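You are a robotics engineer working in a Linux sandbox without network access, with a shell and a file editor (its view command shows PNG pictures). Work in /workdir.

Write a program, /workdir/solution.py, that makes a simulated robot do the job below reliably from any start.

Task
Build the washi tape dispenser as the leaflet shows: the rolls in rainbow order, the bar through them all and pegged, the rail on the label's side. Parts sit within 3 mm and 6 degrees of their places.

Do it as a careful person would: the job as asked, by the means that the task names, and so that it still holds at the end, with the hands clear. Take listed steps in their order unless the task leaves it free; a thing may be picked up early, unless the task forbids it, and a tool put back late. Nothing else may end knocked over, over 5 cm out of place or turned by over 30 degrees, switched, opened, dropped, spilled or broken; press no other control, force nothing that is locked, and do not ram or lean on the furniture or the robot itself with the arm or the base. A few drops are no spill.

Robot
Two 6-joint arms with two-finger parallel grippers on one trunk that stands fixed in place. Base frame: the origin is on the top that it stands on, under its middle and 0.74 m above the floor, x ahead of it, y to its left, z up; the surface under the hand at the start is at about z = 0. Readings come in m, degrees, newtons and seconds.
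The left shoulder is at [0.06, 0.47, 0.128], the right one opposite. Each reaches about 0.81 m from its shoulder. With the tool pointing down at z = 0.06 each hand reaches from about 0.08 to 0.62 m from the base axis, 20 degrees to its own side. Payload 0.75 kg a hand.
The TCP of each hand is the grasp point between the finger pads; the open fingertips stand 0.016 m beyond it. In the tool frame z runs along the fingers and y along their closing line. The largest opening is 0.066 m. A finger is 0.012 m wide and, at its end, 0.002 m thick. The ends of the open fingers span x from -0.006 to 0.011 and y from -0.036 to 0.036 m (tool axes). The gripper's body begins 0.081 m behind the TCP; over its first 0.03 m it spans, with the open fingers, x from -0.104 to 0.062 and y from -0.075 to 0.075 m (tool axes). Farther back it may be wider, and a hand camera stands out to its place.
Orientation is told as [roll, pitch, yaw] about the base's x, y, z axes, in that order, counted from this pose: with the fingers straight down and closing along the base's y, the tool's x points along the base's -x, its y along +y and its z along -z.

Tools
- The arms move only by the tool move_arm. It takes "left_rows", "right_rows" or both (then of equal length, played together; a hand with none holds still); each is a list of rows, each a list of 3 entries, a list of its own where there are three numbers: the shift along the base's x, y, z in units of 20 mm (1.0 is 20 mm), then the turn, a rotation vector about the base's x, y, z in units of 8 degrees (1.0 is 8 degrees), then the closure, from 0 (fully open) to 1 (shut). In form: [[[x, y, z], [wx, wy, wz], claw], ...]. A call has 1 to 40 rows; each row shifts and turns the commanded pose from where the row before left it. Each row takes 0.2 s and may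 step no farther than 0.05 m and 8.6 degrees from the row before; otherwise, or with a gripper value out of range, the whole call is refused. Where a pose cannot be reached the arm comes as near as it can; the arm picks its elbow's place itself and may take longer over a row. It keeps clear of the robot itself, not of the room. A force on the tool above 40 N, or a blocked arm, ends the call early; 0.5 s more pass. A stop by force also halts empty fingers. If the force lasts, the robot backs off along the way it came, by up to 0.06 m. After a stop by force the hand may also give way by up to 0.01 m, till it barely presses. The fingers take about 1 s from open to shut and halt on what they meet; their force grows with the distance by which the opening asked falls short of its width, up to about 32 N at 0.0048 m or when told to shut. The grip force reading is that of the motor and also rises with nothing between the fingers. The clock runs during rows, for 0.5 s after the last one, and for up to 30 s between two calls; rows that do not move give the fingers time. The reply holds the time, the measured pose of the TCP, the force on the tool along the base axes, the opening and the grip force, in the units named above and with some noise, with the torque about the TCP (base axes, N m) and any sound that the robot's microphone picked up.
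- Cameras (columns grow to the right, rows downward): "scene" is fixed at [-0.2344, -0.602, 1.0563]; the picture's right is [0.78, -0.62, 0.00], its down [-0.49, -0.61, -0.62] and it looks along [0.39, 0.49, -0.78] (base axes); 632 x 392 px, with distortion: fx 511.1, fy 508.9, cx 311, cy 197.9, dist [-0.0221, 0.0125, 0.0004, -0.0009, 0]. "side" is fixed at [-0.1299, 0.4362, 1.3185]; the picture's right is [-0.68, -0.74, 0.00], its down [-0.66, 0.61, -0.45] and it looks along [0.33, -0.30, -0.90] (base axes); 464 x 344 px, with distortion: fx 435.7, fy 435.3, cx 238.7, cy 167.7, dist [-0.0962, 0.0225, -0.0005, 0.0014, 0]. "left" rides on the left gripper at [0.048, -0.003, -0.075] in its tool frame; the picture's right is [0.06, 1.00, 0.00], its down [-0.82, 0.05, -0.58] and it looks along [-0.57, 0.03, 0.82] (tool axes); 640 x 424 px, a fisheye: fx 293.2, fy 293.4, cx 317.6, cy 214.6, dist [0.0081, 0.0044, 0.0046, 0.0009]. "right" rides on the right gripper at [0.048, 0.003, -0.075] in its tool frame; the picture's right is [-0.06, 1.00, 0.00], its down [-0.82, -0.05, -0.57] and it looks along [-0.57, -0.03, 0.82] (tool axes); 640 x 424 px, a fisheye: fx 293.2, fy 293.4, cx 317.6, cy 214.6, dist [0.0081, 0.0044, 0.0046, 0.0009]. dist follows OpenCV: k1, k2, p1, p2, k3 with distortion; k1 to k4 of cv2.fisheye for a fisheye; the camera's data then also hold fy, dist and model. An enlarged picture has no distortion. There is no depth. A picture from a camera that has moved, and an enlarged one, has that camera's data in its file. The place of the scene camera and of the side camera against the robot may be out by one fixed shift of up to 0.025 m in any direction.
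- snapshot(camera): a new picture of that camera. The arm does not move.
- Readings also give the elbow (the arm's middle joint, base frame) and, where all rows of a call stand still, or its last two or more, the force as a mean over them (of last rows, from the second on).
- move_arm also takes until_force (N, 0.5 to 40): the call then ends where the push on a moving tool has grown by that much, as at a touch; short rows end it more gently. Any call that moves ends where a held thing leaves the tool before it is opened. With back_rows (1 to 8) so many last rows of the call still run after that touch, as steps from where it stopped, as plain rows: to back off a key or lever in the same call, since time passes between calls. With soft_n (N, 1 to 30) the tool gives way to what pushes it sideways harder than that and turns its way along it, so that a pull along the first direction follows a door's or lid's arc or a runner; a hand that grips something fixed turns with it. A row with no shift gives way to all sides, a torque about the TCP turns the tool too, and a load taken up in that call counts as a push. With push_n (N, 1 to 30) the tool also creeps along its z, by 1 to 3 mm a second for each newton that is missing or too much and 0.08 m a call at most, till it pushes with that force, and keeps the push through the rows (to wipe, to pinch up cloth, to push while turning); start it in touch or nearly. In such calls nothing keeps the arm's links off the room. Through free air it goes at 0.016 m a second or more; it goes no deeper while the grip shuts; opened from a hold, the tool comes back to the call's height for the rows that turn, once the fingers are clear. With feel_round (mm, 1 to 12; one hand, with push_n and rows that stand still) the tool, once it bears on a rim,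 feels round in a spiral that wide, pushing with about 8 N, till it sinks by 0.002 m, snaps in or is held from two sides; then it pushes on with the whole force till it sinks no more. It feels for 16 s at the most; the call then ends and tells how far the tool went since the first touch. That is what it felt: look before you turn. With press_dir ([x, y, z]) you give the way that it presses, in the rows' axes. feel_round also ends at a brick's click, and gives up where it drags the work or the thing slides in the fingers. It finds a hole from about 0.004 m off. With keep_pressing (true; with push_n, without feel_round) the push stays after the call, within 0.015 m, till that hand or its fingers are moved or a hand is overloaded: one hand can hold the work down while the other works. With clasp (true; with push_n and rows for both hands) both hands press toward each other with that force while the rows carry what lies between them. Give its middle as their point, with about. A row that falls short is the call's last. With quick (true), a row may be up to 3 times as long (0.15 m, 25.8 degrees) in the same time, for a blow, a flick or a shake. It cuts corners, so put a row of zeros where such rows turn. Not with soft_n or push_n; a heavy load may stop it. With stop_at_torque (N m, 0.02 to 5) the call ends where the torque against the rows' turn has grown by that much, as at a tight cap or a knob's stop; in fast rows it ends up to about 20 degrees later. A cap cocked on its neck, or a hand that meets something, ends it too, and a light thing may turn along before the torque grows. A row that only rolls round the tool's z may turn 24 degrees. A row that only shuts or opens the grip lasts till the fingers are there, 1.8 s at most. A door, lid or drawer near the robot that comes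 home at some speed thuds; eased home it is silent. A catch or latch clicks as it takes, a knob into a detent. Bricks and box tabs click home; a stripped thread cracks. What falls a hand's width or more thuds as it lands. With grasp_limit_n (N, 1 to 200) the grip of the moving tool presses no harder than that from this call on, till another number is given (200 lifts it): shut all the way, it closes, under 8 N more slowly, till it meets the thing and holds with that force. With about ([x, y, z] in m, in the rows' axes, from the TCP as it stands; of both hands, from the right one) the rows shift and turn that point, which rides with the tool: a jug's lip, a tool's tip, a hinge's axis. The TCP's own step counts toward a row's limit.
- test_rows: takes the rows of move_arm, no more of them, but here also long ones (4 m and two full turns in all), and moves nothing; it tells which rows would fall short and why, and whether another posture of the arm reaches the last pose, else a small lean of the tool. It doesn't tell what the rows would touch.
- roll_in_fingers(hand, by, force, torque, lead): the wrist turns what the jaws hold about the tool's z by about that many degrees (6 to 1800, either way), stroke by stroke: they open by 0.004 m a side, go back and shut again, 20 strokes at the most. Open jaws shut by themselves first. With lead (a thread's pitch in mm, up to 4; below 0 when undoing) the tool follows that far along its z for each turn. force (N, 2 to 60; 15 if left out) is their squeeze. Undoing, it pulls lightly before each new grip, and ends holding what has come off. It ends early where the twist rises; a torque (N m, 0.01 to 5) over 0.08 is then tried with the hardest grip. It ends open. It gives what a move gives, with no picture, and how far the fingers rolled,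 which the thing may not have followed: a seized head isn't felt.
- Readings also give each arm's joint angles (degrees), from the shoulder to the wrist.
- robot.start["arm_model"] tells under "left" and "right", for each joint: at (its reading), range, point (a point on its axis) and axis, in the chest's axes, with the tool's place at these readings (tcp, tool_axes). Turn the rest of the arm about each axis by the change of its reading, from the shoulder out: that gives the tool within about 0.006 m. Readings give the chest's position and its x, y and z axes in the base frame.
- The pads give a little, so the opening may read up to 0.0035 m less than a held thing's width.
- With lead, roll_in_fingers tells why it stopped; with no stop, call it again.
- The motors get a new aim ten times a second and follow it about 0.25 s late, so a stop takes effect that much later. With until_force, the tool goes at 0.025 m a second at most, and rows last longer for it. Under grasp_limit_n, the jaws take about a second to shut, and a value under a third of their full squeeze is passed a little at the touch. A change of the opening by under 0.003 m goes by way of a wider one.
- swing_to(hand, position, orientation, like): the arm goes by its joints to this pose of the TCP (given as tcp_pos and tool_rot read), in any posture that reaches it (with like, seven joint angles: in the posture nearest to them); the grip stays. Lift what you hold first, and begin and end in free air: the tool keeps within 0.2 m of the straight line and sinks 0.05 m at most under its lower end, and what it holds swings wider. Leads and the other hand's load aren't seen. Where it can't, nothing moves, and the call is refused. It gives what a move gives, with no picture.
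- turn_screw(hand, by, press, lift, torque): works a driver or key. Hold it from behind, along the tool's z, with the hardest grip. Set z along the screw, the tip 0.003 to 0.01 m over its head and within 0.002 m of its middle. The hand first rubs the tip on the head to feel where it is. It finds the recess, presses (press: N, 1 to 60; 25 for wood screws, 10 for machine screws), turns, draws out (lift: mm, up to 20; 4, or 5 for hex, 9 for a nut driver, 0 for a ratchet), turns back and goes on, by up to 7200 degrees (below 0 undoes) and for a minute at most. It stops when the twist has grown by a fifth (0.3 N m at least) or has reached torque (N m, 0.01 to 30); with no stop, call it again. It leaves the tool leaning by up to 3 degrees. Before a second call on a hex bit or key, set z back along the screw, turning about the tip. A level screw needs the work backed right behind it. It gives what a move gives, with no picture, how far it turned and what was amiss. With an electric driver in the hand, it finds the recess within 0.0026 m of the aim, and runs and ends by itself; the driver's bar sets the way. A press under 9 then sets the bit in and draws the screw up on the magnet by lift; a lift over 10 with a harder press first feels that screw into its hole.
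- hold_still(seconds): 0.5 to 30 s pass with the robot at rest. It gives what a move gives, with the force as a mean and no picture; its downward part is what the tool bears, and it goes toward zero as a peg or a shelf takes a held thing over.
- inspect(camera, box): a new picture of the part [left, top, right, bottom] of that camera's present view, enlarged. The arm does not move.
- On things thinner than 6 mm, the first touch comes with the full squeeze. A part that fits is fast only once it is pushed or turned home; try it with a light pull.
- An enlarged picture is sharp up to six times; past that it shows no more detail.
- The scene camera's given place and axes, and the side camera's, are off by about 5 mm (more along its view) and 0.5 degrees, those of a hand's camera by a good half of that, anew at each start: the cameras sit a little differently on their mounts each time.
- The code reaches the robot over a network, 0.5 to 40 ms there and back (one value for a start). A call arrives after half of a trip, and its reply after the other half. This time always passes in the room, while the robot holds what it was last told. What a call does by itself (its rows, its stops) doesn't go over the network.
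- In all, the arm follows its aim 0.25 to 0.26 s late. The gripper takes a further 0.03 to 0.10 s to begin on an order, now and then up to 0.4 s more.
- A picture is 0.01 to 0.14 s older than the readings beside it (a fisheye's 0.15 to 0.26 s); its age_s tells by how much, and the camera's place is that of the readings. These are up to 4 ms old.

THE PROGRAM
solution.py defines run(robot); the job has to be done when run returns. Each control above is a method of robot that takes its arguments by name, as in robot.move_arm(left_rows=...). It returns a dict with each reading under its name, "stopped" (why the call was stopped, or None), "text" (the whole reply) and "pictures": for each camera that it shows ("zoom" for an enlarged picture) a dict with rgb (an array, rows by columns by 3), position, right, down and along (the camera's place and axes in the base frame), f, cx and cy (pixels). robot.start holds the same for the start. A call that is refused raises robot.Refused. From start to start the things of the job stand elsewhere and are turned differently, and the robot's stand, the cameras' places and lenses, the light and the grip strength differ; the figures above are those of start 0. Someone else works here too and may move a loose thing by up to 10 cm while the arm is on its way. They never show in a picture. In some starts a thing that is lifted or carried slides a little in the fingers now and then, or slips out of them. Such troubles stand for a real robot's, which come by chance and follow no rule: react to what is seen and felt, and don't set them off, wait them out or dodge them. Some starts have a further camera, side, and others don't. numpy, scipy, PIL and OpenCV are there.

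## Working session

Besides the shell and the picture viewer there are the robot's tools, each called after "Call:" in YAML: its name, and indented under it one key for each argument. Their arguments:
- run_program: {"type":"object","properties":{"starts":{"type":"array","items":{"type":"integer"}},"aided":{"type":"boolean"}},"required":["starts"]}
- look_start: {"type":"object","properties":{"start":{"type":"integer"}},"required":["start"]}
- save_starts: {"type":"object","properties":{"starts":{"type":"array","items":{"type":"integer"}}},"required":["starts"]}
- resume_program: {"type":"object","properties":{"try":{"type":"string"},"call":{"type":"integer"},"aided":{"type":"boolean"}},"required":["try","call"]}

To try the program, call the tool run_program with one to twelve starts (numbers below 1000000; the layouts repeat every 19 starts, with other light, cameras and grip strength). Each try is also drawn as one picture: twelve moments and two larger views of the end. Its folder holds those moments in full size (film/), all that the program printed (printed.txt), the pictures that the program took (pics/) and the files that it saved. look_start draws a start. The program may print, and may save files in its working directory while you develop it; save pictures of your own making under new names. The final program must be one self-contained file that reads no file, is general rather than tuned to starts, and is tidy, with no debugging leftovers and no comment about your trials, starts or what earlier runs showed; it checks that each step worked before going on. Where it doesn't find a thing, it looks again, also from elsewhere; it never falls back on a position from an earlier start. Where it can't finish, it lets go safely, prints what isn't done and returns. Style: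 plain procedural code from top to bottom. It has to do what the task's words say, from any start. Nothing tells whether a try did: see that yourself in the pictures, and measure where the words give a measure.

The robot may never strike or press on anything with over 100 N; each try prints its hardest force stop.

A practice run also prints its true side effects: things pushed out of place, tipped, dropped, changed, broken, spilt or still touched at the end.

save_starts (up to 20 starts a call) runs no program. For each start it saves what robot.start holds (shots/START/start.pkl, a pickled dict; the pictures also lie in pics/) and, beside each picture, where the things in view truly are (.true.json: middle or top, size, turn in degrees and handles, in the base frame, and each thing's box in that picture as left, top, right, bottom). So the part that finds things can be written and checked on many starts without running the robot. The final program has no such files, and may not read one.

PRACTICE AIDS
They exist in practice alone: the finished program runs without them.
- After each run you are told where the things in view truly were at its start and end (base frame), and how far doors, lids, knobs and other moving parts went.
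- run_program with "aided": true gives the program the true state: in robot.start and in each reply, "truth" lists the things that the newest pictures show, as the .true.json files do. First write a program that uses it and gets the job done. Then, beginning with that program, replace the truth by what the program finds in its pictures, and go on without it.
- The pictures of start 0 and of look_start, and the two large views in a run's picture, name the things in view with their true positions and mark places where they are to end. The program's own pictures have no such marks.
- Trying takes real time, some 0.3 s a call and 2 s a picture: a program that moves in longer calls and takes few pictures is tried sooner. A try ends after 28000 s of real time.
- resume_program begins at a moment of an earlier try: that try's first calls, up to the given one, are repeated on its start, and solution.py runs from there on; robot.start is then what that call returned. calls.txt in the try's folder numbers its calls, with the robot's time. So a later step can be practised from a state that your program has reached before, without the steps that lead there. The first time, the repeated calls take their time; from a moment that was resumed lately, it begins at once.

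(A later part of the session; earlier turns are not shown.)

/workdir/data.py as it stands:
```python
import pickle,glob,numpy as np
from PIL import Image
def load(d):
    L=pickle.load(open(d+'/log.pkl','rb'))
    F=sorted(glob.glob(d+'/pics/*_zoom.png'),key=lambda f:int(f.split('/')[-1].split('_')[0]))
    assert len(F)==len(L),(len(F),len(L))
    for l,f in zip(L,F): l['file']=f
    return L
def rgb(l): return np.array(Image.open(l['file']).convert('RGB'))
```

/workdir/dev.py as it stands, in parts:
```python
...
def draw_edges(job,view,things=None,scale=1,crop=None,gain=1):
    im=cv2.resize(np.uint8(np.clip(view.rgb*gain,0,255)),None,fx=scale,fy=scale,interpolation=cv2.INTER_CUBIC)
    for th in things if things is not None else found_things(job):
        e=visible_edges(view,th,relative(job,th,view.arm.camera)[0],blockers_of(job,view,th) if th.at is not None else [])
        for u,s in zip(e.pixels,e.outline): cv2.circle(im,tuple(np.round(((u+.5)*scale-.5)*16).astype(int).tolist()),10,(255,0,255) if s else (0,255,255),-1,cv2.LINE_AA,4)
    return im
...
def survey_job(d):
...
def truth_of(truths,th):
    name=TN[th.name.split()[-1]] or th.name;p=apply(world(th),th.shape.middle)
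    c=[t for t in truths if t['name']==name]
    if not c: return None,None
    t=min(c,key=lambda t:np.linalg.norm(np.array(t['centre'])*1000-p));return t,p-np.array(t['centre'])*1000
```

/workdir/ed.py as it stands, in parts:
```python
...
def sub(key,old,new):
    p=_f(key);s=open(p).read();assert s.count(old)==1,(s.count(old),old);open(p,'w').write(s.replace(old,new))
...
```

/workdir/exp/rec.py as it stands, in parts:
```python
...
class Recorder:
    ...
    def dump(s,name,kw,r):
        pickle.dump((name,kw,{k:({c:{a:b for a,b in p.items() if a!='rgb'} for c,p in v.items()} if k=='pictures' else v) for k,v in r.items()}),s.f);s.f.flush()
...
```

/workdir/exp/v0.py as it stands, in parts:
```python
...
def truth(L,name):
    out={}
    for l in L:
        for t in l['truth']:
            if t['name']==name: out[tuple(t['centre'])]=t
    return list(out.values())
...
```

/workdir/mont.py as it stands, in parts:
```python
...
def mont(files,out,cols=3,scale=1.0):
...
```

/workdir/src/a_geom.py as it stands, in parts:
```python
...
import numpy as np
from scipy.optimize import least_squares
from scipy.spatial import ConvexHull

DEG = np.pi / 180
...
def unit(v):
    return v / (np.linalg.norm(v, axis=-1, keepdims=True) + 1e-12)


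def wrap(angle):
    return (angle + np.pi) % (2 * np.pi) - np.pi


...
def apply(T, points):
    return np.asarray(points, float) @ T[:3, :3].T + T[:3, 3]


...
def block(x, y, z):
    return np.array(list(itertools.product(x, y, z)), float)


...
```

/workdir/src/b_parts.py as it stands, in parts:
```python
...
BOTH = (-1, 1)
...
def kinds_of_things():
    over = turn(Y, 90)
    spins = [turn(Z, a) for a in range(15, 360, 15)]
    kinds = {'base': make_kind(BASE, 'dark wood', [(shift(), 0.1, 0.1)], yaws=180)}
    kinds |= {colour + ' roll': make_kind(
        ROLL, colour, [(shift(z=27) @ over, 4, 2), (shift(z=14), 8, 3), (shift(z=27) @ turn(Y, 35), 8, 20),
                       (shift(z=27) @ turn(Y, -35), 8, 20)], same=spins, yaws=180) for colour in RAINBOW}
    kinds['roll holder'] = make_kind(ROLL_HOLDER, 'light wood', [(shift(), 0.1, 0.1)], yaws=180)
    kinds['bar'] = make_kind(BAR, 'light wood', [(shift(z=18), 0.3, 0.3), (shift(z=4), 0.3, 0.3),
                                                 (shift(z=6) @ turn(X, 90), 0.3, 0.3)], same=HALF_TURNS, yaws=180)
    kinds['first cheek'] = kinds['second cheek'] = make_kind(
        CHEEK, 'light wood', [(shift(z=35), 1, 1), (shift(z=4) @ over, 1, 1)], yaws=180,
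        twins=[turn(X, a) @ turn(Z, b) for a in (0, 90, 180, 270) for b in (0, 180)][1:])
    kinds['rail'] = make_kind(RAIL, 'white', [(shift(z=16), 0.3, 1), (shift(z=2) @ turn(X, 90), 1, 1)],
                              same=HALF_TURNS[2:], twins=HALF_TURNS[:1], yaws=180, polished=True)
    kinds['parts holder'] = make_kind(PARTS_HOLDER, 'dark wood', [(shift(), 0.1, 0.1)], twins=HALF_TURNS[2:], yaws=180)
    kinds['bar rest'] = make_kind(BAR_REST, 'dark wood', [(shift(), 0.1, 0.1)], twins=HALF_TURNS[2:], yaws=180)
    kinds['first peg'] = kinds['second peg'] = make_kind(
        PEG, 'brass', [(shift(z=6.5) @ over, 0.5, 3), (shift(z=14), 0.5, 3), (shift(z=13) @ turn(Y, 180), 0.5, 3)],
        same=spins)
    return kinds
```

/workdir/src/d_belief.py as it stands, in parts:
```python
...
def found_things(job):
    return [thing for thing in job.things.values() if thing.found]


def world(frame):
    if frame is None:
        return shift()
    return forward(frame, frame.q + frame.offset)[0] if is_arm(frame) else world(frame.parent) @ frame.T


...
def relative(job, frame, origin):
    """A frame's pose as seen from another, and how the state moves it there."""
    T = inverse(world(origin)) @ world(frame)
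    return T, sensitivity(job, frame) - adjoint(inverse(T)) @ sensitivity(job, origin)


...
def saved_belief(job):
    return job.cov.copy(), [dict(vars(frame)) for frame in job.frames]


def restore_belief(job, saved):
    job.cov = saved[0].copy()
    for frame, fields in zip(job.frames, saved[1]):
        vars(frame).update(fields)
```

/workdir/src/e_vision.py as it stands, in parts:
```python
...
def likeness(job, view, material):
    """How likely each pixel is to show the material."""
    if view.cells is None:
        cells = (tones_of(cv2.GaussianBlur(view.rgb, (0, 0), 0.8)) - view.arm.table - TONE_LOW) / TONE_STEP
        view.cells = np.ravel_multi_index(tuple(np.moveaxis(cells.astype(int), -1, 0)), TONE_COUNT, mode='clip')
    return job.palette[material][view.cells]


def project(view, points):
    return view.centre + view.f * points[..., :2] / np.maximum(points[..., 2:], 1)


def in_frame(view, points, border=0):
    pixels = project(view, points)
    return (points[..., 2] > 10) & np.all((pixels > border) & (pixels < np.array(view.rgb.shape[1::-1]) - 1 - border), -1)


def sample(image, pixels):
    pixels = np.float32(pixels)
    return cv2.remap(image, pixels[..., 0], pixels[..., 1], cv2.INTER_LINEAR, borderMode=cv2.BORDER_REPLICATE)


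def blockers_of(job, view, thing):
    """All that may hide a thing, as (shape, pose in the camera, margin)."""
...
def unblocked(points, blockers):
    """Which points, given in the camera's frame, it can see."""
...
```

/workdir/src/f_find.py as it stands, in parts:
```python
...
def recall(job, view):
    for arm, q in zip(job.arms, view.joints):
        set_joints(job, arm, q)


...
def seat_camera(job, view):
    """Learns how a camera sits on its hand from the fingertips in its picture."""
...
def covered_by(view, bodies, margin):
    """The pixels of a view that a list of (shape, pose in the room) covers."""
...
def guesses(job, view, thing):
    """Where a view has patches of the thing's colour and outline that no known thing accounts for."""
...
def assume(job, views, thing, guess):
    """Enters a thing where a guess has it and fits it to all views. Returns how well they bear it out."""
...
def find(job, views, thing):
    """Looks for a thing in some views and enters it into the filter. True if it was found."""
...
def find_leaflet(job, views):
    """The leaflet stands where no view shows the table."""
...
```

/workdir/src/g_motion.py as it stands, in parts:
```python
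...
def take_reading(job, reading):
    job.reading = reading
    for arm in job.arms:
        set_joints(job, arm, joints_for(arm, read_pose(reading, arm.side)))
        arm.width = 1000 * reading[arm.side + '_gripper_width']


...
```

```bash
cd /workdir && cat src/f_find.py src/g_motion.py
```

```text
# ---------------------------------------------------------------- following and finding things

def take_view(job, arm, half=0.55, middle=None):
    """An enlarged picture from a hand's camera; half is half its side, in tangents from its middle."""
    lens = arm.lens
    x, y = (0, -1) if middle is None else middle
    rays = np.array([[[x - half, max(y, half - 0.88)], [x + half, max(y, half - 0.88)]]], float)
    K = np.array([[lens['f'], 0, lens['cx']], [0, lens['fy'], lens['cy']], [0, 0, 1]])
    ends = cv2.fisheye.distortPoints(rays, K, np.array(lens['dist'], float))[0]
    box = [ends[0, 0], ends[:, 1].mean() - 10, ends[1, 0], ends[:, 1].mean() + 10]
    reply = job.robot.inspect(camera=arm.side, box=[round(value) for value in box])
    return make_view(job, arm, reply['pictures']['zoom'])


def recall(job, view):
    for arm, q in zip(job.arms, view.joints):
        set_joints(job, arm, q)


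def is_good(fit):
    return fit is not None and fit.support > 0.55 and fit.colour > 0.45


def slacks_of(job, thing):
    """How far a thing may have shifted unseen: as a rule, and at the worst."""
    for arm in job.arms:
        if thing.parent is arm.tool:
            pads = world(arm.tool) @ PADS
            return (doubt_in(pads, thing, (0.4, 0.05, 0.4), (0.3, 0.8, 0.2)),
                    doubt_in(pads, thing, (4, 0.3, 4), (2, 9, 2)))
    if thing.parent is not None:
        return (level_doubt(thing, 0.05, 0.1),)
    return (level_doubt(thing, (0.2, 0.2, 0.02), (0.02, 0.02, 0.12)),
            level_doubt(thing, (5, 5, 0.1), (0.1, 0.1, np.degrees(4 / thing.shape.radius))))


def track(job, view, thing):
    """Corrects a thing's pose from a view if it fits well. Returns the fit, or None if the view can't tell."""
    T, H = relative(job, thing, view.arm.camera)
    if not in_frame(view, apply(T, thing.shape.points)).any():
        return None
    blockers, best = blockers_of(job, view, thing), None
    for slack in slacks_of(job, thing):
        fit = fit_edges(job, view, thing, T, H @ job.cov @ H.T + slack, blockers)
        if fit is None or fit.length < 0.8 * thing.shape.radius:
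            break
        fit.slack = slack
        if best is None or fit.evidence > best.evidence + 0.12 * best.length and fit.support > 0.7:
            best = fit
        if is_good(fit) and fit.support > 0.85 or fit.length < 2 * thing.shape.radius:
            break
    if is_good(best):
        loosen(job, thing, best.slack)
        absorb(job, H, best)
        return best
    return best if best is not None and best.length > 2 * thing.shape.radius else None


def seat_camera(job, view):
    """Learns how a camera sits on its hand from the fingertips in its picture."""
    shape = make_shape([apply(T, finger.solids[0]) for finger, T in fingers_at(shift(), view.arm.width)], pitch=1)
    shape.edges = shape.edges[shape.edges[:, 2] > -25]
    T, H = relative(job, view.arm.tool, view.arm.camera)
    fit = fit_edges(job, view, Record(shape=shape, material='black', polished=False), T, H @ job.cov @ H.T, [])
    if fit is not None and fit.support > 0.7:
        absorb(job, H, fit)
        return True
    return False


def rival_fits(job, view, thing):
    """Fits of a thing as it is believed to lie and turned in each way that looks nearly the same."""
    T, H = relative(job, thing, view.arm.camera)
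    cov, blockers = H @ job.cov @ H.T + spread(0.3, 0.2), blockers_of(job, view, thing)
    return [fit_edges(job, view, thing, T @ twin, adjoint(inverse(twin)) @ cov @ adjoint(inverse(twin)).T, blockers)
            for twin in [shift(), *thing.twins]]


def turn_over(job, thing, twin):
    """Renames a thing's axes without changing what is known of its pose."""
    A = adjoint(inverse(twin))
    thing.T = thing.T @ twin
    job.cov[thing.at] = A @ job.cov[thing.at]
    job.cov[:, thing.at] = job.cov[:, thing.at] @ A.T


def choose_twin(job, views, thing):
    """Settles which way round a nearly symmetric thing lies. Returns the lead of the winner, in mm of edge."""
    votes = np.zeros(1 + len(thing.twins))
    for view in views if thing.twins else []:
        recall(job, view)
        if is_good(track(job, view, thing)):
            fits = rival_fits(job, view, thing)
            if all(fits):
                votes += [fit.evidence for fit in fits]
    turn_over(job, thing, [shift(), *thing.twins][np.argmax(votes)])
    return np.ptp(np.sort(votes)[-2:])


MAP_CELL, MAP_CORNER, MAP_SIZE = 1.5, np.array([-120.0, -690.0]), (600, 920)


def on_table(view, image, beyond):
    """An image of a view thrown onto the table top, as a map."""
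    T = inverse(world(view.arm.camera)) @ shift(*MAP_CORNER)
    K = np.array([[view.f, 0, view.centre[0]], [0, view.f, view.centre[1]], [0, 0, 1]])
    warp = K @ T[:3, [0, 1, 3]] * [MAP_CELL, MAP_CELL, 1]
    flat = cv2.warpPerspective(image, warp, MAP_SIZE, flags=cv2.INTER_LINEAR | cv2.WARP_INVERSE_MAP, borderValue=beyond)
    depth = warp[2, 0] * np.arange(MAP_SIZE[0]) + warp[2, 1] * np.arange(MAP_SIZE[1])[:, None] + warp[2, 2]
    return np.where((depth > 0) & (depth < 600), flat, np.float32(beyond))


def covered_by(view, bodies, margin):
    """The pixels of a view that a list of (shape, pose in the room) covers."""
    mask, to_camera = np.zeros(view.rgb.shape[:2], np.uint8), inverse(world(view.arm.camera))
    for shape, T in bodies:
        for corners in shape.solids:
            points = apply(to_camera @ T, corners)
            front, back = points[points[:, 2] > 5], points[points[:, 2] <= 5, None]
            if len(front):
                cuts = front + (back - front) * (front[:, 2:] - 5) / (front[:, 2:] - back[..., 2:])
                pixels = project(view, np.vstack([front, *cuts]))
                cv2.fillConvexPoly(mask, cv2.convexHull(pixels.round().astype(np.int32)), 1)
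    return cv2.dilate(mask, np.ones((2 * margin + 1,) * 2)) > 0


def stencil(thing, T, eye):
    """A thing's shadow on the table from the eye, as a filter for the map: its area counts, a rim round it
    counts against. Also gives where the filter's corner lies."""
    solids = [apply(T, corners) for corners in thing.shape.solids]
    if thing.polished:
        top = max(corners[:, 2].max() for corners in solids)
        solids = [np.vstack(solids)[np.vstack(solids)[:, 2] > top - 1]]
    holes = [apply(T, corners) for corners, normal in thing.shape.outlines
             if T[:3, :3] @ normal @ (eye - apply(T, corners[0])) > 0]
    shadows = [(eye + (corners - eye) * eye[2] / (eye[2] - corners[:, 2:]))[:, :2] for corners in solids + holes]
    rim = 3 + int(thing.shape.radius / 30)
    corner = np.vstack(shadows).min(0) - rim * MAP_CELL
    mask = np.zeros(((np.vstack(shadows).max(0) - corner) / MAP_CELL + rim + 2).astype(int)[::-1], np.float32)
    for k, shadow in enumerate(shadows):
        cells = ((shadow - corner) / MAP_CELL).round().astype(np.int32)
        cv2.fillConvexPoly(mask, cv2.convexHull(cells), int(k < len(solids)))
    ring = cv2.dilate(mask, np.ones((2 * rim + 1,) * 2)) - cv2.dilate(mask, np.ones((3, 3)))
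    return mask / mask.sum() - ring / ring.sum(), corner


def best_place(flat, box, thing, T, eye):
    """Slides a thing over a box (left, top, width, height) of a map. Returns the best score and that pose."""
    weights, corner = stencil(thing, T, eye)
    size = np.array(weights.shape[::-1])
    extra = np.maximum(size - box[2:], size // 4) + 2
    window = cv2.getRectSubPix(flat, tuple((box[2:] + 2 * extra).tolist()), tuple((box[:2] + (box[2:] - 1) / 2).tolist()))
    _, score, _, at = cv2.minMaxLoc(cv2.matchTemplate(window, weights, cv2.TM_CCORR))
    moved = MAP_CORNER + MAP_CELL * (box[:2] - extra + at) - corner
    return score, shift(*moved * (1 - apply(T, thing.shape.middle)[2] / eye[2])) @ T


def guesses(job, view, thing):
    """Where a view has patches of the thing's colour and outline that no known thing accounts for."""
    mix_ups = [{thing.material}, {'brass', 'yellow'}, {'brass', 'orange'}]
    own, others = likeness(job, view, thing.material), [each for each in found_things(job) if each is not thing]
    alike = [(each.shape, world(each)) for each in others if {each.material, thing.material} in mix_ups]
    for arm in job.arms:
        alike += fingers_at(world(arm.tool), arm.width) + [(PALM, world(arm.tool))] * (arm is not view.arm)
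    hidden = covered_by(view, alike + list(job.fixtures.values()), 3)
    own = np.where(hidden, np.float32(0), own)
    hidden |= covered_by(view, [(each.shape, world(each)) for each in others], 0)
    flat, eye = on_table(view, np.maximum(own, np.float32(0.35) * hidden), 0.35), world(view.arm.camera)[:3, 3]
    patches = cv2.morphologyEx(np.uint8(flat > 0.55), cv2.MORPH_CLOSE, np.ones((5, 5)))
    _, _, boxes, middles = cv2.connectedComponentsWithStats(patches)
    least = 0.2 * np.prod(np.sort(thing.shape.high - thing.shape.low)[[0, 2]]) / MAP_CELL ** 2
    for k in 1 + np.argsort(-boxes[1:, 4])[:4]:
        for rest in thing.rests if boxes[k, 4] > least else []:
            spot = MAP_CORNER + MAP_CELL * middles[k]
            spot += (eye[:2] - spot) * apply(rest[0], thing.shape.middle)[2] / eye[2]
            tries = [best_place(flat, boxes[k, :4], thing, shift(*spot) @ turn(Z, yaw) @ rest[0], eye)
                     for yaw in np.arange(0, thing.yaws, np.clip(400 / thing.shape.radius, 4, 20))]
            score, T = max(tries, key=lambda each: each[0])
            yield Record(score=score, T=T, view=view, rest=rest)


def assume(job, views, thing, guess):
    """Enters a thing where a guess has it and fits it to all views. Returns how well they bear it out."""
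    recall(job, guess.view)
    put_frame(job, thing, None, guess.T)
    _, height, tilt = guess.rest
    loosen(job, thing, level_doubt(thing, (0, 0, height), (tilt, tilt, 0)))
    T, H = relative(job, thing, guess.view.arm.camera)
    toward, ranging = unit(inverse(T)[:3, 3]), np.eye(6)
    ranging[:3, :3] = np.outer(toward, guess.T[2, :3]) / (toward @ guess.T[2, :3])
    cov = (ranging @ H @ job.cov @ H.T @ ranging.T
           + level_doubt(thing, (3, 3, 0), (0, 0, np.clip(500 / thing.shape.radius, 4, 20))))
    fit = fit_edges(job, guess.view, thing, T, cov, blockers_of(job, guess.view, thing))
    if not is_good(fit) or fit.length < 2 * thing.shape.radius or fit.contrast < 0.1:
        return 0
    loosen(job, thing, level_doubt(thing, (60, 60, 0), (0, 0, 20)))
    absorb(job, H, fit)
    evidence = fit.evidence
    for view in sorted(views, key=lambda view: (view.arm is not guess.view.arm,
                                                np.abs(np.subtract(view.joints, guess.view.joints)).sum())):
        recall(job, view)
        fit = track(job, view, thing) if view is not guess.view else None
        evidence += fit.evidence if fit else 0
    return evidence


def find(job, views, thing):
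    """Looks for a thing in some views and enters it into the filter. True if it was found."""
    tries = []
    for view in views:
        recall(job, view)
        tries += [guess for guess in guesses(job, view, thing) if guess.score > 0.35]
    before = best = saved_belief(job)
    most = thing.shape.radius
    for guess in sorted(tries, key=lambda guess: -guess.score)[:3 + 2 * len(thing.rests)]:
        evidence = assume(job, views, thing, guess) * (1 - 0.003 * guess.rest[2])
        if evidence > most:
            most, best = evidence, saved_belief(job)
        restore_belief(job, before)
    restore_belief(job, best)
    thing.found, thing.missed = best is not before, False
    if thing.found:
        choose_twin(job, views, thing)
    take_reading(job, job.reading)
    return thing.found


def find_leaflet(job, views):
    """The leaflet stands where no view shows the table."""
    table = 0
    for view in views:
        recall(job, view)
        table = np.maximum(table, on_table(view, cv2.blur(likeness(job, view, 'table'), (5, 5)), 0))
    leaflet, far_side = Record(shape=LEAFLET, polished=False), np.array([320, 60, 260, 800])
    _, T = max((best_place(1 - table, far_side, leaflet, turn(Z, yaw), 1e6 * Z) for yaw in range(-126, -50, 4)),
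               key=lambda each: each[0])
    job.fixtures['leaflet'] = (LEAFLET, T)
    take_reading(job, job.reading)


# ---------------------------------------------------------------- moving the arms

FRICTION = np.array([0.03, 0.55, 0.45, 0.15, 0.2, 0.05]) * DEG


class Setback(Exception):
    """A step went wrong; the part in question is taken up anew."""


def take_reading(job, reading):
    job.reading = reading
    for arm in job.arms:
        set_joints(job, arm, joints_for(arm, read_pose(reading, arm.side)))
        arm.width = 1000 * reading[arm.side + '_gripper_width']


def rows_to(arm, aims):
    """The rows that take an arm's command through these poses."""
    rows = []
    for aim in aims:
        move, spin = aim[:3, 3] - arm.aim[:3, 3], rotvec(aim[:3, :3] @ arm.aim[:3, :3].T) / DEG
        count = int(max(np.linalg.norm(move) / 49, np.linalg.norm(spin) / 8.5)) + 1
        rows += [[(move / 20 / count).tolist(), (spin / 8 / count).tolist(), arm.claw]] * count
        arm.aim = aim
    return rows


def play(job, *moves, **options):
    """Plays each (arm, aims) together and returns why the robot stopped, if it did."""
    rows = [rows_to(arm, aims) for arm, aims in moves]
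    count = max(map(len, rows))
    rows = {arm.side + '_rows': own + rows_to(arm, [arm.aim] * (count - len(own))) for (arm, _), own in zip(moves, rows)}
    for first in range(0, count, 40):
        take_reading(job, job.robot.move_arm(**{key: own[first:first + 40] for key, own in rows.items()}, **options))
        if job.reading['stopped']:
            for arm, _ in moves:
                arm.aim = read_pose(job.reading, arm.side)
            break
    return job.reading['stopped']


def joints_to(arm, T):
    """The joint readings at which the tool truly has the pose T."""
    return joints_for(arm, T @ inverse(arm.tool.T)) - arm.offset


def follow(job, *moves, free=True):
    """Moves each (arm, joint path), leading every joint by its friction. In free air the sag is learnt."""
    leads = [FRICTION * np.clip(np.diff([arm.q, *path], axis=0) / (0.03 * DEG), -1, 1) for arm, path in moves]
    aims = [[forward(arm, q + arm.sag)[0] for q in path + lead] for (arm, path), lead in zip(moves, leads)]
    stopped = play(job, *((arm, own + own[-1:]) for (arm, _), own in zip(moves, aims)))
    if stopped:
        raise Setback(f'the move was stopped: {stopped}')
    for arm, path in moves:
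        if np.abs(path[-1] - arm.q).max() > 8 * DEG:
            raise Setback(f'the {arm.side} arm fell short of its aim')
        if free:
            arm.sag = np.clip(arm.sag + 0.7 * (path[-1] - arm.q), -4 * DEG, 4 * DEG)


def joint_line(arm, start, end, mm=40, degrees=7.5):
    """Joint angles on the straight way between two postures, in steps of the tool no larger than given."""
    poses = [forward(arm, q)[0] for q in np.linspace(start, end, 7)]
    steps = np.array([gap(A, B) for A, B in zip(poses, poses[1:])]) / (mm, degrees)
    return list(np.linspace(start, end, int(6 * steps.max()) + 2)[1:])


def slide(job, arm, goal, mm=12, free=True):
    """Moves the tool straight to a pose, by so many mm a row."""
    start = world(arm.tool)
    step = step_of(inverse(start) @ goal)
    count = int(max(np.linalg.norm(step[:3]) / mm, np.linalg.norm(step[3:]) / (5 * DEG))) + 1
    path = [joints_to(arm, start @ nudge(step * (k + 1) / count)) for k in range(count)]
    follow(job, (arm, np.clip(path, JOINT_LOW - 3 * DEG, JOINT_HIGH + 3 * DEG)), free=free)


def settle(job, arm, goal, point, mm, degrees, tries=7):
    """Brings the tool to a pose within these errors at a point of the room, about the room's axes.
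    Joints stick and jump, so each try moves as few of them as will do."""
    lever = apply(inverse(goal), point)
    allowed = np.r_[np.ones(3) * mm, np.ones(3) * degrees * DEG]
    for attempt in range(tries):
        T = world(arm.tool)
        error = np.r_[point - apply(T, lever), rotvec(goal[:3, :3] @ T[:3, :3].T)] / allowed
        if np.abs(error).max() < 1 + 0.12 * attempt:
            return
        J = adjoint(shift(*-apply(T, lever)) @ T) @ forward(arm, arm.q + arm.offset)[1] / allowed[:, None]
        uses = np.array(list(itertools.product((0, 1), repeat=6)))
        steps = np.linalg.pinv(J * uses[:, None], 1e-6) @ error * uses
        step = steps[np.argmin(np.sum((error - steps @ J.T) ** 2, 1) + uses @ [0.1, 0.4, 0.6, 0.3, 0.2, 0.15]
                               + np.sum((steps / (3 * DEG)) ** 2, 1))]
        slack = arm.q + arm.sag - np.array([0, 0.25 * DEG, 0, 0, 0, 0])
        wanted = arm.q + step
        stopped = play(job, (arm, [forward(arm, q)[0] for q in (slack, wanted + arm.sag + FRICTION * np.sign(step))]))
        if stopped:
            raise Setback(f'the move was stopped: {stopped}')
        arm.sag = np.clip(arm.sag + 0.8 * (wanted - arm.q), -4 * DEG, 4 * DEG)


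def set_fingers(job, arm, width, **options):
    arm.claw = float(np.clip(1 - width / OPENING, 0, 1))
    play(job, (arm, [arm.aim] * 2), **options)


def tool_looking(arm, eye, target, ahead):
    """The tool pose whose camera looks from eye at target, clear of the fingers, which lie toward ahead."""
    sight = unit(np.subtract(target, eye))
    right = unit(np.cross(ahead, sight))
    return pose(np.c_[right, np.cross(sight, right), sight], eye) @ turn(X, -25) @ inverse(arm.camera.T)


def home_joints(arm):
    return joints_for(arm, shift(260, arm.shoulder[1], 230) @ turn(Y, 180))
```

```bash
cd /workdir && cat dev.py ed.py build.sh exp/rec.py exp/s1.py t_sur.py mont.py; ls runs exp
```

```text
import glob,sys,pickle,time
for f in sorted(glob.glob('/workdir/src/*.py')): exec(compile(open(f).read(),f,'exec'))
from PIL import Image
from mont import mont
from data import load,rgb
np.set_printoptions(precision=2,suppress=True,linewidth=200)
def draw_edges(job,view,things=None,scale=1,crop=None,gain=1):
    im=cv2.resize(np.uint8(np.clip(view.rgb*gain,0,255)),None,fx=scale,fy=scale,interpolation=cv2.INTER_CUBIC)
    for th in things if things is not None else found_things(job):
        e=visible_edges(view,th,relative(job,th,view.arm.camera)[0],blockers_of(job,view,th) if th.at is not None else [])
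        for u,s in zip(e.pixels,e.outline): cv2.circle(im,tuple(np.round(((u+.5)*scale-.5)*16).astype(int).tolist()),10,(255,0,255) if s else (0,255,255),-1,cv2.LINE_AA,4)
    return im
def old_job(d):
    n=int(d.split('start')[1]);start=pickle.load(open(f'/workdir/shots/{n}/start.pkl','rb'))
    job=make_job(Record(start=start));L=[l for l in load(d) if l['cam'] in('left','right')];V=[]
    for l in L:
        for a in job.arms: a.q=joints_for(a,read_pose(l['read'],a.side))
        v=make_view(job,job.arms[l['cam']=='right'],dict(l['pic'],rgb=rgb(l)));v.l=l;V.append(v)
    for a in job.arms: a.table=table_tone([v for v in V if v.arm is a])
    return job,V
def old_attend(job,v):
    for a,q in zip(job.arms,v.joints): set_joints(job,a,q);a.width=1000*v.l['read'][a.side+'_gripper_width']
def calls(d):
    out=[];f=open(d+'/calls.pkl','rb')
    while True:
        try: out.append(pickle.load(f))
        except Exception: return out
def picfile(d,C,i): return sorted(glob.glob(d+'/pics/*_zoom.png'),key=lambda f:int(f.split('/')[-1].split('_')[0]))[sum(c[0]=='inspect' for c in C[:i])]
def picture(d,C,i): return dict(C[i][2]['pictures']['zoom'],rgb=np.array(Image.open(picfile(d,C,i)).convert('RGB')))
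def survey_job(d):
    C=calls(d);job=make_job(Record(start=C[0][2]));V=[];job.truth={}
    for i,(n,kw,r) in enumerate(C):
        if n=='move_arm': take_reading(job,r)
        if n=='inspect':
            V.append(make_view(job,job.arms[kw['camera']=='right'],picture(d,C,i)));V[-1].reading=job.reading;V[-1].n=i
        for t in r.get('truth') or []: job.truth[t['name'],tuple(t['centre'])]=t
    for a in job.arms: a.table=table_tone([v for v in V[:16] if v.arm is a])
    return job,V
TN={'roll':'dotted tape roll','holder':None,'bar':'spindle bar','cheek':'end cheek','rail':'notched rail','base':'dispenser base','rest':None,'peg':'lock peg','leaflet':None}
def truth_of(truths,th):
    name=TN[th.name.split()[-1]] or th.name;p=apply(world(th),th.shape.middle)
    c=[t for t in truths if t['name']==name]
    if not c: return None,None
    t=min(c,key=lambda t:np.linalg.norm(np.array(t['centre'])*1000-p));return t,p-np.array(t['centre'])*1000
import re,glob
def _f(key):
    return glob.glob(f'/workdir/src/{key}*.py')[0]
def sub(key,old,new):
    p=_f(key);s=open(p).read();assert s.count(old)==1,(s.count(old),old);open(p,'w').write(s.replace(old,new))
def put(text,key=None,after=None):
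    """replaces (or adds) each top-level def in text"""
    for part in re.split(r'\n\n\n(?=def )',text.strip('\n')):
        name=re.match(r'def (\w+)',part).group(1)
        for p in sorted(glob.glob('/workdir/src/*.py')):
            s=open(p).read();m=re.search(r'^def %s\(.*?(?=\n\n\n|\n*\Z)'%name,s,re.S|re.M)
            if m: open(p,'w').write(s[:m.start()]+part+s[m.end():]);break
        else:
            for p in sorted(glob.glob('/workdir/src/*.py')) if after else []:
                s=open(p).read();m=re.search(r'^def %s\(.*?(?=\n\n\n|\n*\Z)'%after,s,re.S|re.M)
                if m: open(p,'w').write(s[:m.end()]+'\n\n\n'+part+s[m.end():]);break
            else: open(_f(key),'a').write('\n\n'+part+'\n')
        after=name
def drop(*names):
    for name in names:
        for p in sorted(glob.glob('/workdir/src/*.py')):
            s=open(p).read();m=re.search(r'\n\n\ndef %s\(.*?(?=\n\n\n|\n*\Z)'%name,s,re.S)
            if m: open(p,'w').write(s[:m.start()]+s[m.end():]);break
        else: assert 0,name
def show(*names):
    s=''.join(open(p).read() for p in sorted(glob.glob('/workdir/src/*.py')))
    for name in names: print(re.search(r'^def %s\(.*?(?=\n\n\n|\n*\Z)'%name,s,re.S|re.M).group(0)+'\n')
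if __name__=='__main__':
    import sys;show(*sys.argv[1:])
#!/bin/sh
# build.sh [extra files]: concatenates the sources
cd /workdir; cat src/*.py "$@" > solution.py


import pickle, time
class Recorder:
    """logs every call and reply (without pixels) for replay"""
    def __init__(s,robot):
        s.robot=robot;s.start=robot.start;s.Refused=robot.Refused;s.f=open('calls.pkl','wb');s.n=0;s.truth={}
        s.dump('start',{},robot.start)
    def dump(s,name,kw,r):
        pickle.dump((name,kw,{k:({c:{a:b for a,b in p.items() if a!='rgb'} for c,p in v.items()} if k=='pictures' else v) for k,v in r.items()}),s.f);s.f.flush()
    def __getattr__(s,name):
        def call(**kw):
            r=getattr(s.robot,name)(**kw);s.n+=1;s.dump(name,kw,r);s.last=r;return r
        return call


def run(robot):
    job=make_job(Recorder(robot))
    spots=[(140,300,520),(140,290,370),(140,200,230),(140,130,90),(410,200,110),(410,220,240),(410,290,370),(410,300,520)]
    for k,(y,x,to) in enumerate(spots):
        moves=[]
        for arm in job.arms:
            s=np.sign(arm.shoulder[1])
            q=joints_to(arm,tool_looking(arm,(x,s*y,335),(to,s*y,0),X));print(round(joint_room(q)),end=' ')
            moves.append((arm,joint_line(arm,arm.q,q)))
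        follow(job,*moves)
        for arm in job.arms: take_view(job,arm,0.9)
    follow(job,*((a,joint_line(a,a.q,home_joints(a))) for a in job.arms))
    for w in (66,36,8):
        for arm in job.arms: set_fingers(job,arm,w);take_view(job,arm,0.45,(0,-0.2));take_view(job,arm,0.9)
from dev import *
for d in sys.argv[1:]:
    job,V=survey_job(d);t0=time.time();o=[]
    for v in V[16:20:2]: take_reading(job,v.reading);o.append(seat_camera(job,v))
    S=V[:16];find_leaflet(job,S);print(d,o)
    for th in job.things.values():
        t1=time.time()
        if not th.found: find(job,S,th)
        th.time=time.time()-t1
    for th in job.things.values():
        t,e=truth_of(job.truth.values(),th);T=world(th)
        print(' ',th.name,*(['NOT FOUND'] if not th.found else [e.round(0),'yaw %.0f'%(wrap(np.arctan2(T[1,0],T[0,0])-t['yaw']*DEG)/DEG) if t.get('tilt',0)==0 else 'tilt %.0f/%.0f'%(np.arccos(T[2,2])/DEG,t['tilt'])] if t else [T[:3,3]]),end=';')
    find_leaflet(job,S);print('\n  leaflet',job.fixtures['leaflet'][1][:2,3],[t['centre'] for t in job.truth.values() if t['name']=='leaflet'],[a.offset/DEG for a in job.arms],round(time.time()-t0))
    ims=[]
    for v in S[:12]: recall(job,v);ims.append(draw_edges(job,v)[:420])
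    mont(ims,'v/a.png',3,.8)
import sys
from PIL import Image, ImageDraw
def mont(files,out,cols=3,scale=1.0):
    ims=[Image.open(f).convert('RGB') if isinstance(f,str) else Image.fromarray(f) for f in files]
    w=max(i.width for i in ims);h=max(i.height for i in ims)
    W=Image.new('RGB',(w*min(cols,len(ims)),h*((len(ims)+cols-1)//cols)))
    for i,im in enumerate(ims):
        W.paste(im,((i%cols)*w,(i//cols)*h))
    if scale!=1: W=W.resize((int(W.width*scale),int(W.height*scale)),Image.LANCZOS)
    for i,im in enumerate(ims):
        if isinstance(files[i],str): ImageDraw.Draw(W).text((int((i%cols)*w*scale)+3,int((i//cols)*h*scale)+3),files[i].split('/')[-1],fill=(255,255,0))
    W.save(out)
if __name__=='__main__':
    mont(sys.argv[3:],'/workdir/v/a.png',int(sys.argv[1]),float(sys.argv[2]))
exp:
basefit.pkl
c1.py
e1.py
e2.py
e3.py
e4.py
e5.py
e6.py
e7.py
f1.py
f2.py
f3.py
f4.py
lib0.py
m1.py
m2.py
m3.py
m4.py
m5.py
m6.py
m7.py
rec.py
s1.py
v0.py

runs:
002_start2
003_start0
004_start0
005_start1
005_start12
005_start13
005_start5
006_start12
006_start18
007_start6
007_start9
008_start6
008_start9
009_start6
010_start6
011_start18
012_start6
013_start19
013_start23
013_start27
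013_start28
013_start31
013_start34
013_start35
013_start36
```

View /workdir/start0/pics/000_scene.png

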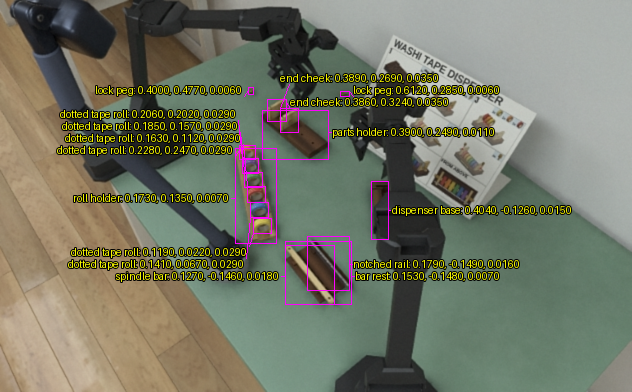

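```bash
cd /workdir && cat alltruth.py | head -30; python3 - <<'E'
import json,glob
for n in range(19):
    T={}
    for f in glob.glob(f'shots/{n}/pics/*.true.json'):
        d=json.load(open(f))
        d=d if isinstance(d,list) else d.get('things',d)
        for t in d: T[t['name'],tuple(t['centre'])]=t
    s=f'{n}: '
    for nm,ab in (('dispenser base','B'),('roll holder','RH'),('parts holder','PH'),('bar rest','BR'),('lock peg','p'),('leaflet','L')):
        for t in T.values():
            if t['name']==nm: s+=f"{ab}({t['centre'][0]*1000:.0f},{t['centre'][1]*1000:.0f},{t['yaw']:.0f}) "
    print(s)
E
```

```text
import json,glob
for s in range(20):
    T={}
    for f in glob.glob(f'shots/{s}/pics/*.true.json'):
        for t in json.load(open(f))['things']:
            T[(t['name'],tuple(t['centre']))]=t
    print('---',s)
    for k in sorted(T):
        t=T[k]
        if 'tape roll' in k[0] and t['tilt']==90 and abs(t['centre'][2]-0.029)<0.002 and t['size'][0]==0.042: continue
        print('  ',t['name'],t['centre'],t['size'] if s<3 or k[0] not in('lock peg','end cheek','bar rest','parts holder') else '',t['yaw'],t['tilt'], {a:b for a,b in t.items() if a not in('name','centre','size','yaw','tilt','foot_top_z','box')} or '')
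    print('   rolls',sum('tape roll' in k[0] for k in T), set(k[0] for k in T if 'tape' in k[0]))
0: B(404,-126,51) RH(173,135,-116) PH(390,249,-87) BR(153,-148,-94) p(612,285,-123) p(400,477,-46) 
1: B(303,-11,89) RH(133,195,-80) PH(456,112,-86) BR(183,-199,-105) p(378,-46,62) p(354,-90,158) 
2: B(139,13,105) RH(231,302,-102) PH(370,294,-81) BR(365,-159,-84) p(467,84,-78) p(483,111,-16) 
3: B(195,-84,-152) RH(245,166,-94) PH(396,181,-84) BR(369,-356,-70) p(464,-25,-118) p(376,-110,-7) 
4: B(313,-224,-164) RH(171,155,-76) PH(296,-31,-86) p(133,13,-31) p(152,-105,71) L(587,-157,-85) 
5: B(226,23,-160) RH(187,263,-89) PH(403,167,-81) p(344,-65,-73) p(288,423,41) L(593,95,-96) 
6: B(434,-52,-93) RH(234,241,-94) PH(408,175,-83) BR(249,-329,-114) p(255,-133,40) p(161,193,-39) 
7: B(377,-155,-82) RH(254,278,-91) PH(383,211,-108) BR(164,-237,-63) p(169,224,-116) p(387,419,-48) 
8: B(144,-93,-179) RH(116,125,-99) PH(404,89,-101) BR(320,-164,-118) p(288,416,-88) p(199,273,47) 
9: B(433,-290,-106) RH(245,90,-91) PH(350,102,-95) BR(195,-272,-115) p(113,3,98) p(318,-237,-156) 
10: B(126,-153,109) RH(222,182,-100) PH(404,178,-90) p(389,-52,-142) p(515,178,173) L(539,-211,-98) 
11: B(418,-256,-69) RH(160,212,-105) PH(361,293,-89) BR(175,-173,-85) p(438,4,-115) p(425,117,175) 
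12: B(230,-48,-8) RH(223,185,-88) PH(478,129,-94) p(397,187,4) p(331,-317,94) L(525,-235,-91) 
13: B(208,-13,169) RH(154,225,-73) PH(338,229,-117) p(317,8,64) p(225,-111,26) L(561,18,-81) 
14: B(391,-175,85) RH(158,199,-105) PH(388,187,-60) BR(176,-164,-91) p(493,276,177) p(284,504,62) 
15: B(341,-254,-119) RH(236,125,-82) PH(429,109,-76) p(113,100,112) p(346,219,-4) L(587,-240,-91) 
16: B(176,10,50) RH(223,277,-65) PH(371,186,-120) BR(111,-203,-119) p(244,-115,37) p(300,-94,-8) 
17: B(187,-88,-158) RH(290,223,-112) PH(479,198,-121) BR(196,-275,-109) p(38,253,47) p(269,10,47) 
18: B(322,-129,-90) RH(257,145,-93) PH(376,139,-95) BR(144,-251,-98) p(378,0,21) p(139,88,16) 
```

```bash
cd /workdir
python3 - <<'E'
from ed import *
sub('a','from scipy.optimize import least_squares\n','')
s=open('src/b_parts.py').read()
a=s.index("    kinds['rail']");b=s.index("    kinds['parts holder']");c=s.index("    kinds['first peg']")
open('src/b_parts.py','w').write(s[:a]+s[b:c]+s[a:b]+s[c:])
sub('f',"np.array([-120.0, -690.0]), (600, 920)","np.array([-120.0, -690.0]), (534, 920)")
sub('f',"hidden = covered_by(view, alike + list(job.fixtures.values()), 3)","hidden = covered_by(view, alike, 3) | covered_by(view, job.fixtures.values(), 20 if thing.polished else 5)")
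sub('f',"(1 - 0.003 * guess.rest[2])","(1 if guess.rest is thing.rests[0] else 0.9 - 0.003 * guess.rest[2])")
sub('f',"np.array([320, 60, 260, 800])","np.array([320, 60, 214, 800])")
E
cat > t_lab.py <<'E'
from dev import *
import pickle
for d in sys.argv[1:]:
    job,V=survey_job(d);t0=time.time()
    for v in V[16:20:2]: take_reading(job,v.reading);seat_camera(job,v)
    S=V[:16];find_leaflet(job,S);print(d)
    for th in job.things.values(): find(job,S,th)
    for th in job.things.values():
        t,e=truth_of(job.truth.values(),th);T=world(th)
        if not th.found: print('  NOT FOUND',th.name)
        elif t is None or np.abs(e).max()>9: print('  ',th.name,e,T[:3,3])
    pickle.dump((job,S),open(d+'/sur.pkl','wb'))
    base=job.things['base'];t,e=truth_of(job.truth.values(),base);T=world(base);print('  yaw err %.0f'%(wrap(np.arctan2(T[1,0],T[0,0])-t['yaw']*DEG)/DEG),'leaflet',job.fixtures['leaflet'][1][:2,3],[t['centre'] for t in job.truth.values() if t['name']=='leaflet'])
    for s in BOTH:
        o=[]
        for v in S:
            recall(job,v);T=relative(job,base,v.arm.camera)[0];P=apply(T,block(np.arange(-30,31,4),[40*s],(12,14,16)))
            c=-unit(P.mean(0))@T[:3,1]*s;ok=in_frame(v,P)&unblocked(P,blockers_of(job,v,base))
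            if c>.15 and ok.mean()>.5: o.append('%.2f:%.2f'%(c,sample(likeness(job,v,'brass'),project(v,P[ok])[None]).mean()))
        print('  side',s,*o)
E
(python3 t_lab.py runs/013_start{19,23,27,28} > v/1.txt 2>&1 &  python3 t_lab.py runs/013_start{31,34,35,36} > v/2.txt 2>&1; wait); cat v/1.txt v/2.txt
```

```text
runs/013_start19
  NOT FOUND yellow roll
   first peg [14.57  0.88 -0.13] [626.15 286.16   5.87]
  yaw err 0 leaflet [625.42 -89.93] [[0.62, -0.054, 0.133]]
  side -1
  side 1 0.53:0.04 0.27:0.03 0.38:0.05
runs/013_start23
  NOT FOUND orange roll
  NOT FOUND rail
  yaw err -180 leaflet [ 595.21 -153.66] [[0.587, -0.157, 0.133]]
  side -1 0.28:0.04 0.37:0.06
  side 1 0.16:0.06 0.22:0.09 0.25:0.17
runs/013_start27
  yaw err 179 leaflet [617.33 -20.81] [[0.6, -0.02, 0.133]]
  side -1 0.64:0.06
  side 1 0.52:0.56 0.53:0.55
runs/013_start28
  NOT FOUND orange roll
  yaw err -180 leaflet [ 617.33 -193.29] [[0.623, -0.177, 0.133]]
  side -1
  side 1 0.37:0.19 0.38:0.64 0.65:0.93 0.38:0.68 0.35:0.21 0.19:0.05
runs/013_start31
  yaw err -180 leaflet [ 530.93 -232.41] [[0.525, -0.235, 0.133]]
  side -1 0.41:0.02
  side 1 0.18:0.10 0.20:0.09
runs/013_start34
   rail [374.21 185.13   0.24] [ 479.21 -121.87   16.24]
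  yaw err -180 leaflet [ 608.71 -230.15] [[0.587, -0.24, 0.133]]
  side -1
  side 1 0.16:0.07 0.39:0.24 0.52:0.54
runs/013_start35
   second cheek [10.12  0.09  1.43] [390.12 204.09  36.43]
   parts holder [ 9.03 -3.25 -0.05] [380.   182.81  -0.05]
  yaw err -0 leaflet [592.42 -89.93] [[0.596, -0.092, 0.133]]
  side -1 0.21:0.07
  side 1 0.23:0.01
runs/013_start36
   bar [10.04  1.74  0.01] [ 181.04 -264.26   18.01]
   first cheek [11.59  1.   -0.47] [528.59 264.    34.53]
   second cheek [13.39  1.6  -0.63] [502.39 217.6   34.37]
   parts holder [12.29 -1.31  0.01] [491.26 197.8    0.01]
   bar rest [9.88 1.17 0.  ] [ 205.88 -273.83    0.  ]
   rail [9.18 1.53 0.06] [ 229.18 -282.47   16.06]
   first peg [9.4 2.  0.2] [278.77  11.66   6.17]
  yaw err -179 leaflet [ 625.42 -166.42] [[0.637, -0.168, 0.133]]
  side -1 0.59:0.03 0.61:0.02
  side 1 0.44:0.29 0.52:0.66
```

```bash
cd /workdir && rm -f v/a.png && cat > /tmp/t.py <<'E'
import sys;sys.path.insert(0,'/workdir')
from dev import *
ims=[]
for n,name in ((19,'yellow roll'),(23,'orange roll'),(28,'orange roll'),(23,'rail'),(34,'rail')):
    job,S=pickle.load(open(f'runs/013_start{n}/sur.pkl','rb'));th=job.things[name];th.found=False
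    h=job.things['bar rest' if name=='rail' else 'roll holder']
    G=[]
    for v in S: recall(job,v);G+=list(guesses(job,v,th))
    G.sort(key=lambda g:-g.score);b=saved_belief(job);print(n,name,world(h)[:3,3],[(t.name,world(t)[:2,3].round()) for t in found_things(job) if t.material in('yellow','orange')])
    for g in G[:4]:
        print('  ',g.score,g.T[:3,3],assume(job,S,th,g));restore_belief(job,b)
    def sc(v):
        recall(job,v);P=apply(relative(job,h,v.arm.camera)[0],h.shape.points);return (in_frame(v,P)&unblocked(P,blockers_of(job,v,h))).mean()/np.linalg.norm(P.mean(0))
    v=max(S,key=sc);recall(job,v);u=project(v,relative(job,h,v.arm.camera)[0][:3,3])
    ims.append(cv2.getRectSubPix(draw_edges(job,v,[t for t in found_things(job) if t.material in('yellow','orange','white')],1.4),(440,300),tuple(u*1.4)))
mont(ims,'v/a.png',3)
E
python3 /tmp/t.py
```

```text
19 yellow roll [171.87 137.08   0.02] [('orange roll', array([227., 251.]))]
   0.5451067686080933 [118.17  23.97  27.  ] 204.4408258857686
   0.5386226773262024 [114.71  23.25  27.  ] 194.20018684048108
   0.38183099031448364 [104.31  12.01  27.  ] 0
   0.3816545009613037 [122.63  20.77  27.  ] 168.73749173350683
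23 orange roll [172.63 158.07   0.04] [('yellow roll', array([203.,  30.]))]
   0.4842149317264557 [144.4  281.56  27.  ] 156.62652308791286
   0.4811001121997833 [142.34 280.44  27.  ] 164.8687408946043
   0.2788371741771698 [140.88 287.91  27.  ] 0
   0.27136263251304626 [145.58 276.18  27.  ] 0
28 orange roll [243.48  95.96   0.03] [('yellow roll', array([248., -33.]))]
   0.5420900583267212 [251.37 214.33  27.  ] 222.9338161555114
   0.5102941989898682 [249.3  218.14  27.  ] 247.71003444112085
   0.47528600692749023 [248.76 218.15  27.  ] 236.68342293875173
   0.3514316976070404 [249.14 236.23  27.  ] 0
23 rail [ 238.59 -439.18   -0.04] [('yellow roll', array([203.,  30.]))]
   0.7037191987037659 [739.04 561.31   2.  ] 0
   0.499386727809906 [601.25 544.55  16.  ] 0
   0.49937909841537476 [519.06 561.42   2.  ] 0
   0.49746906757354736 [443.25 563.     2.  ] 0
34 rail [  76.99 -301.45    0.  ] [('orange roll', array([225., 245.])), ('yellow roll', array([255.,  -5.]))]
   0.5171254277229309 [ 485.74 -114.86   16.  ] 0
   0.4942019581794739 [ 113.24 -288.43   16.  ] 429.609857134552
   0.46845105290412903 [390.75 735.04  16.  ] 0
   0.39706096053123474 [ 551.56 -460.35   16.  ] 0
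```

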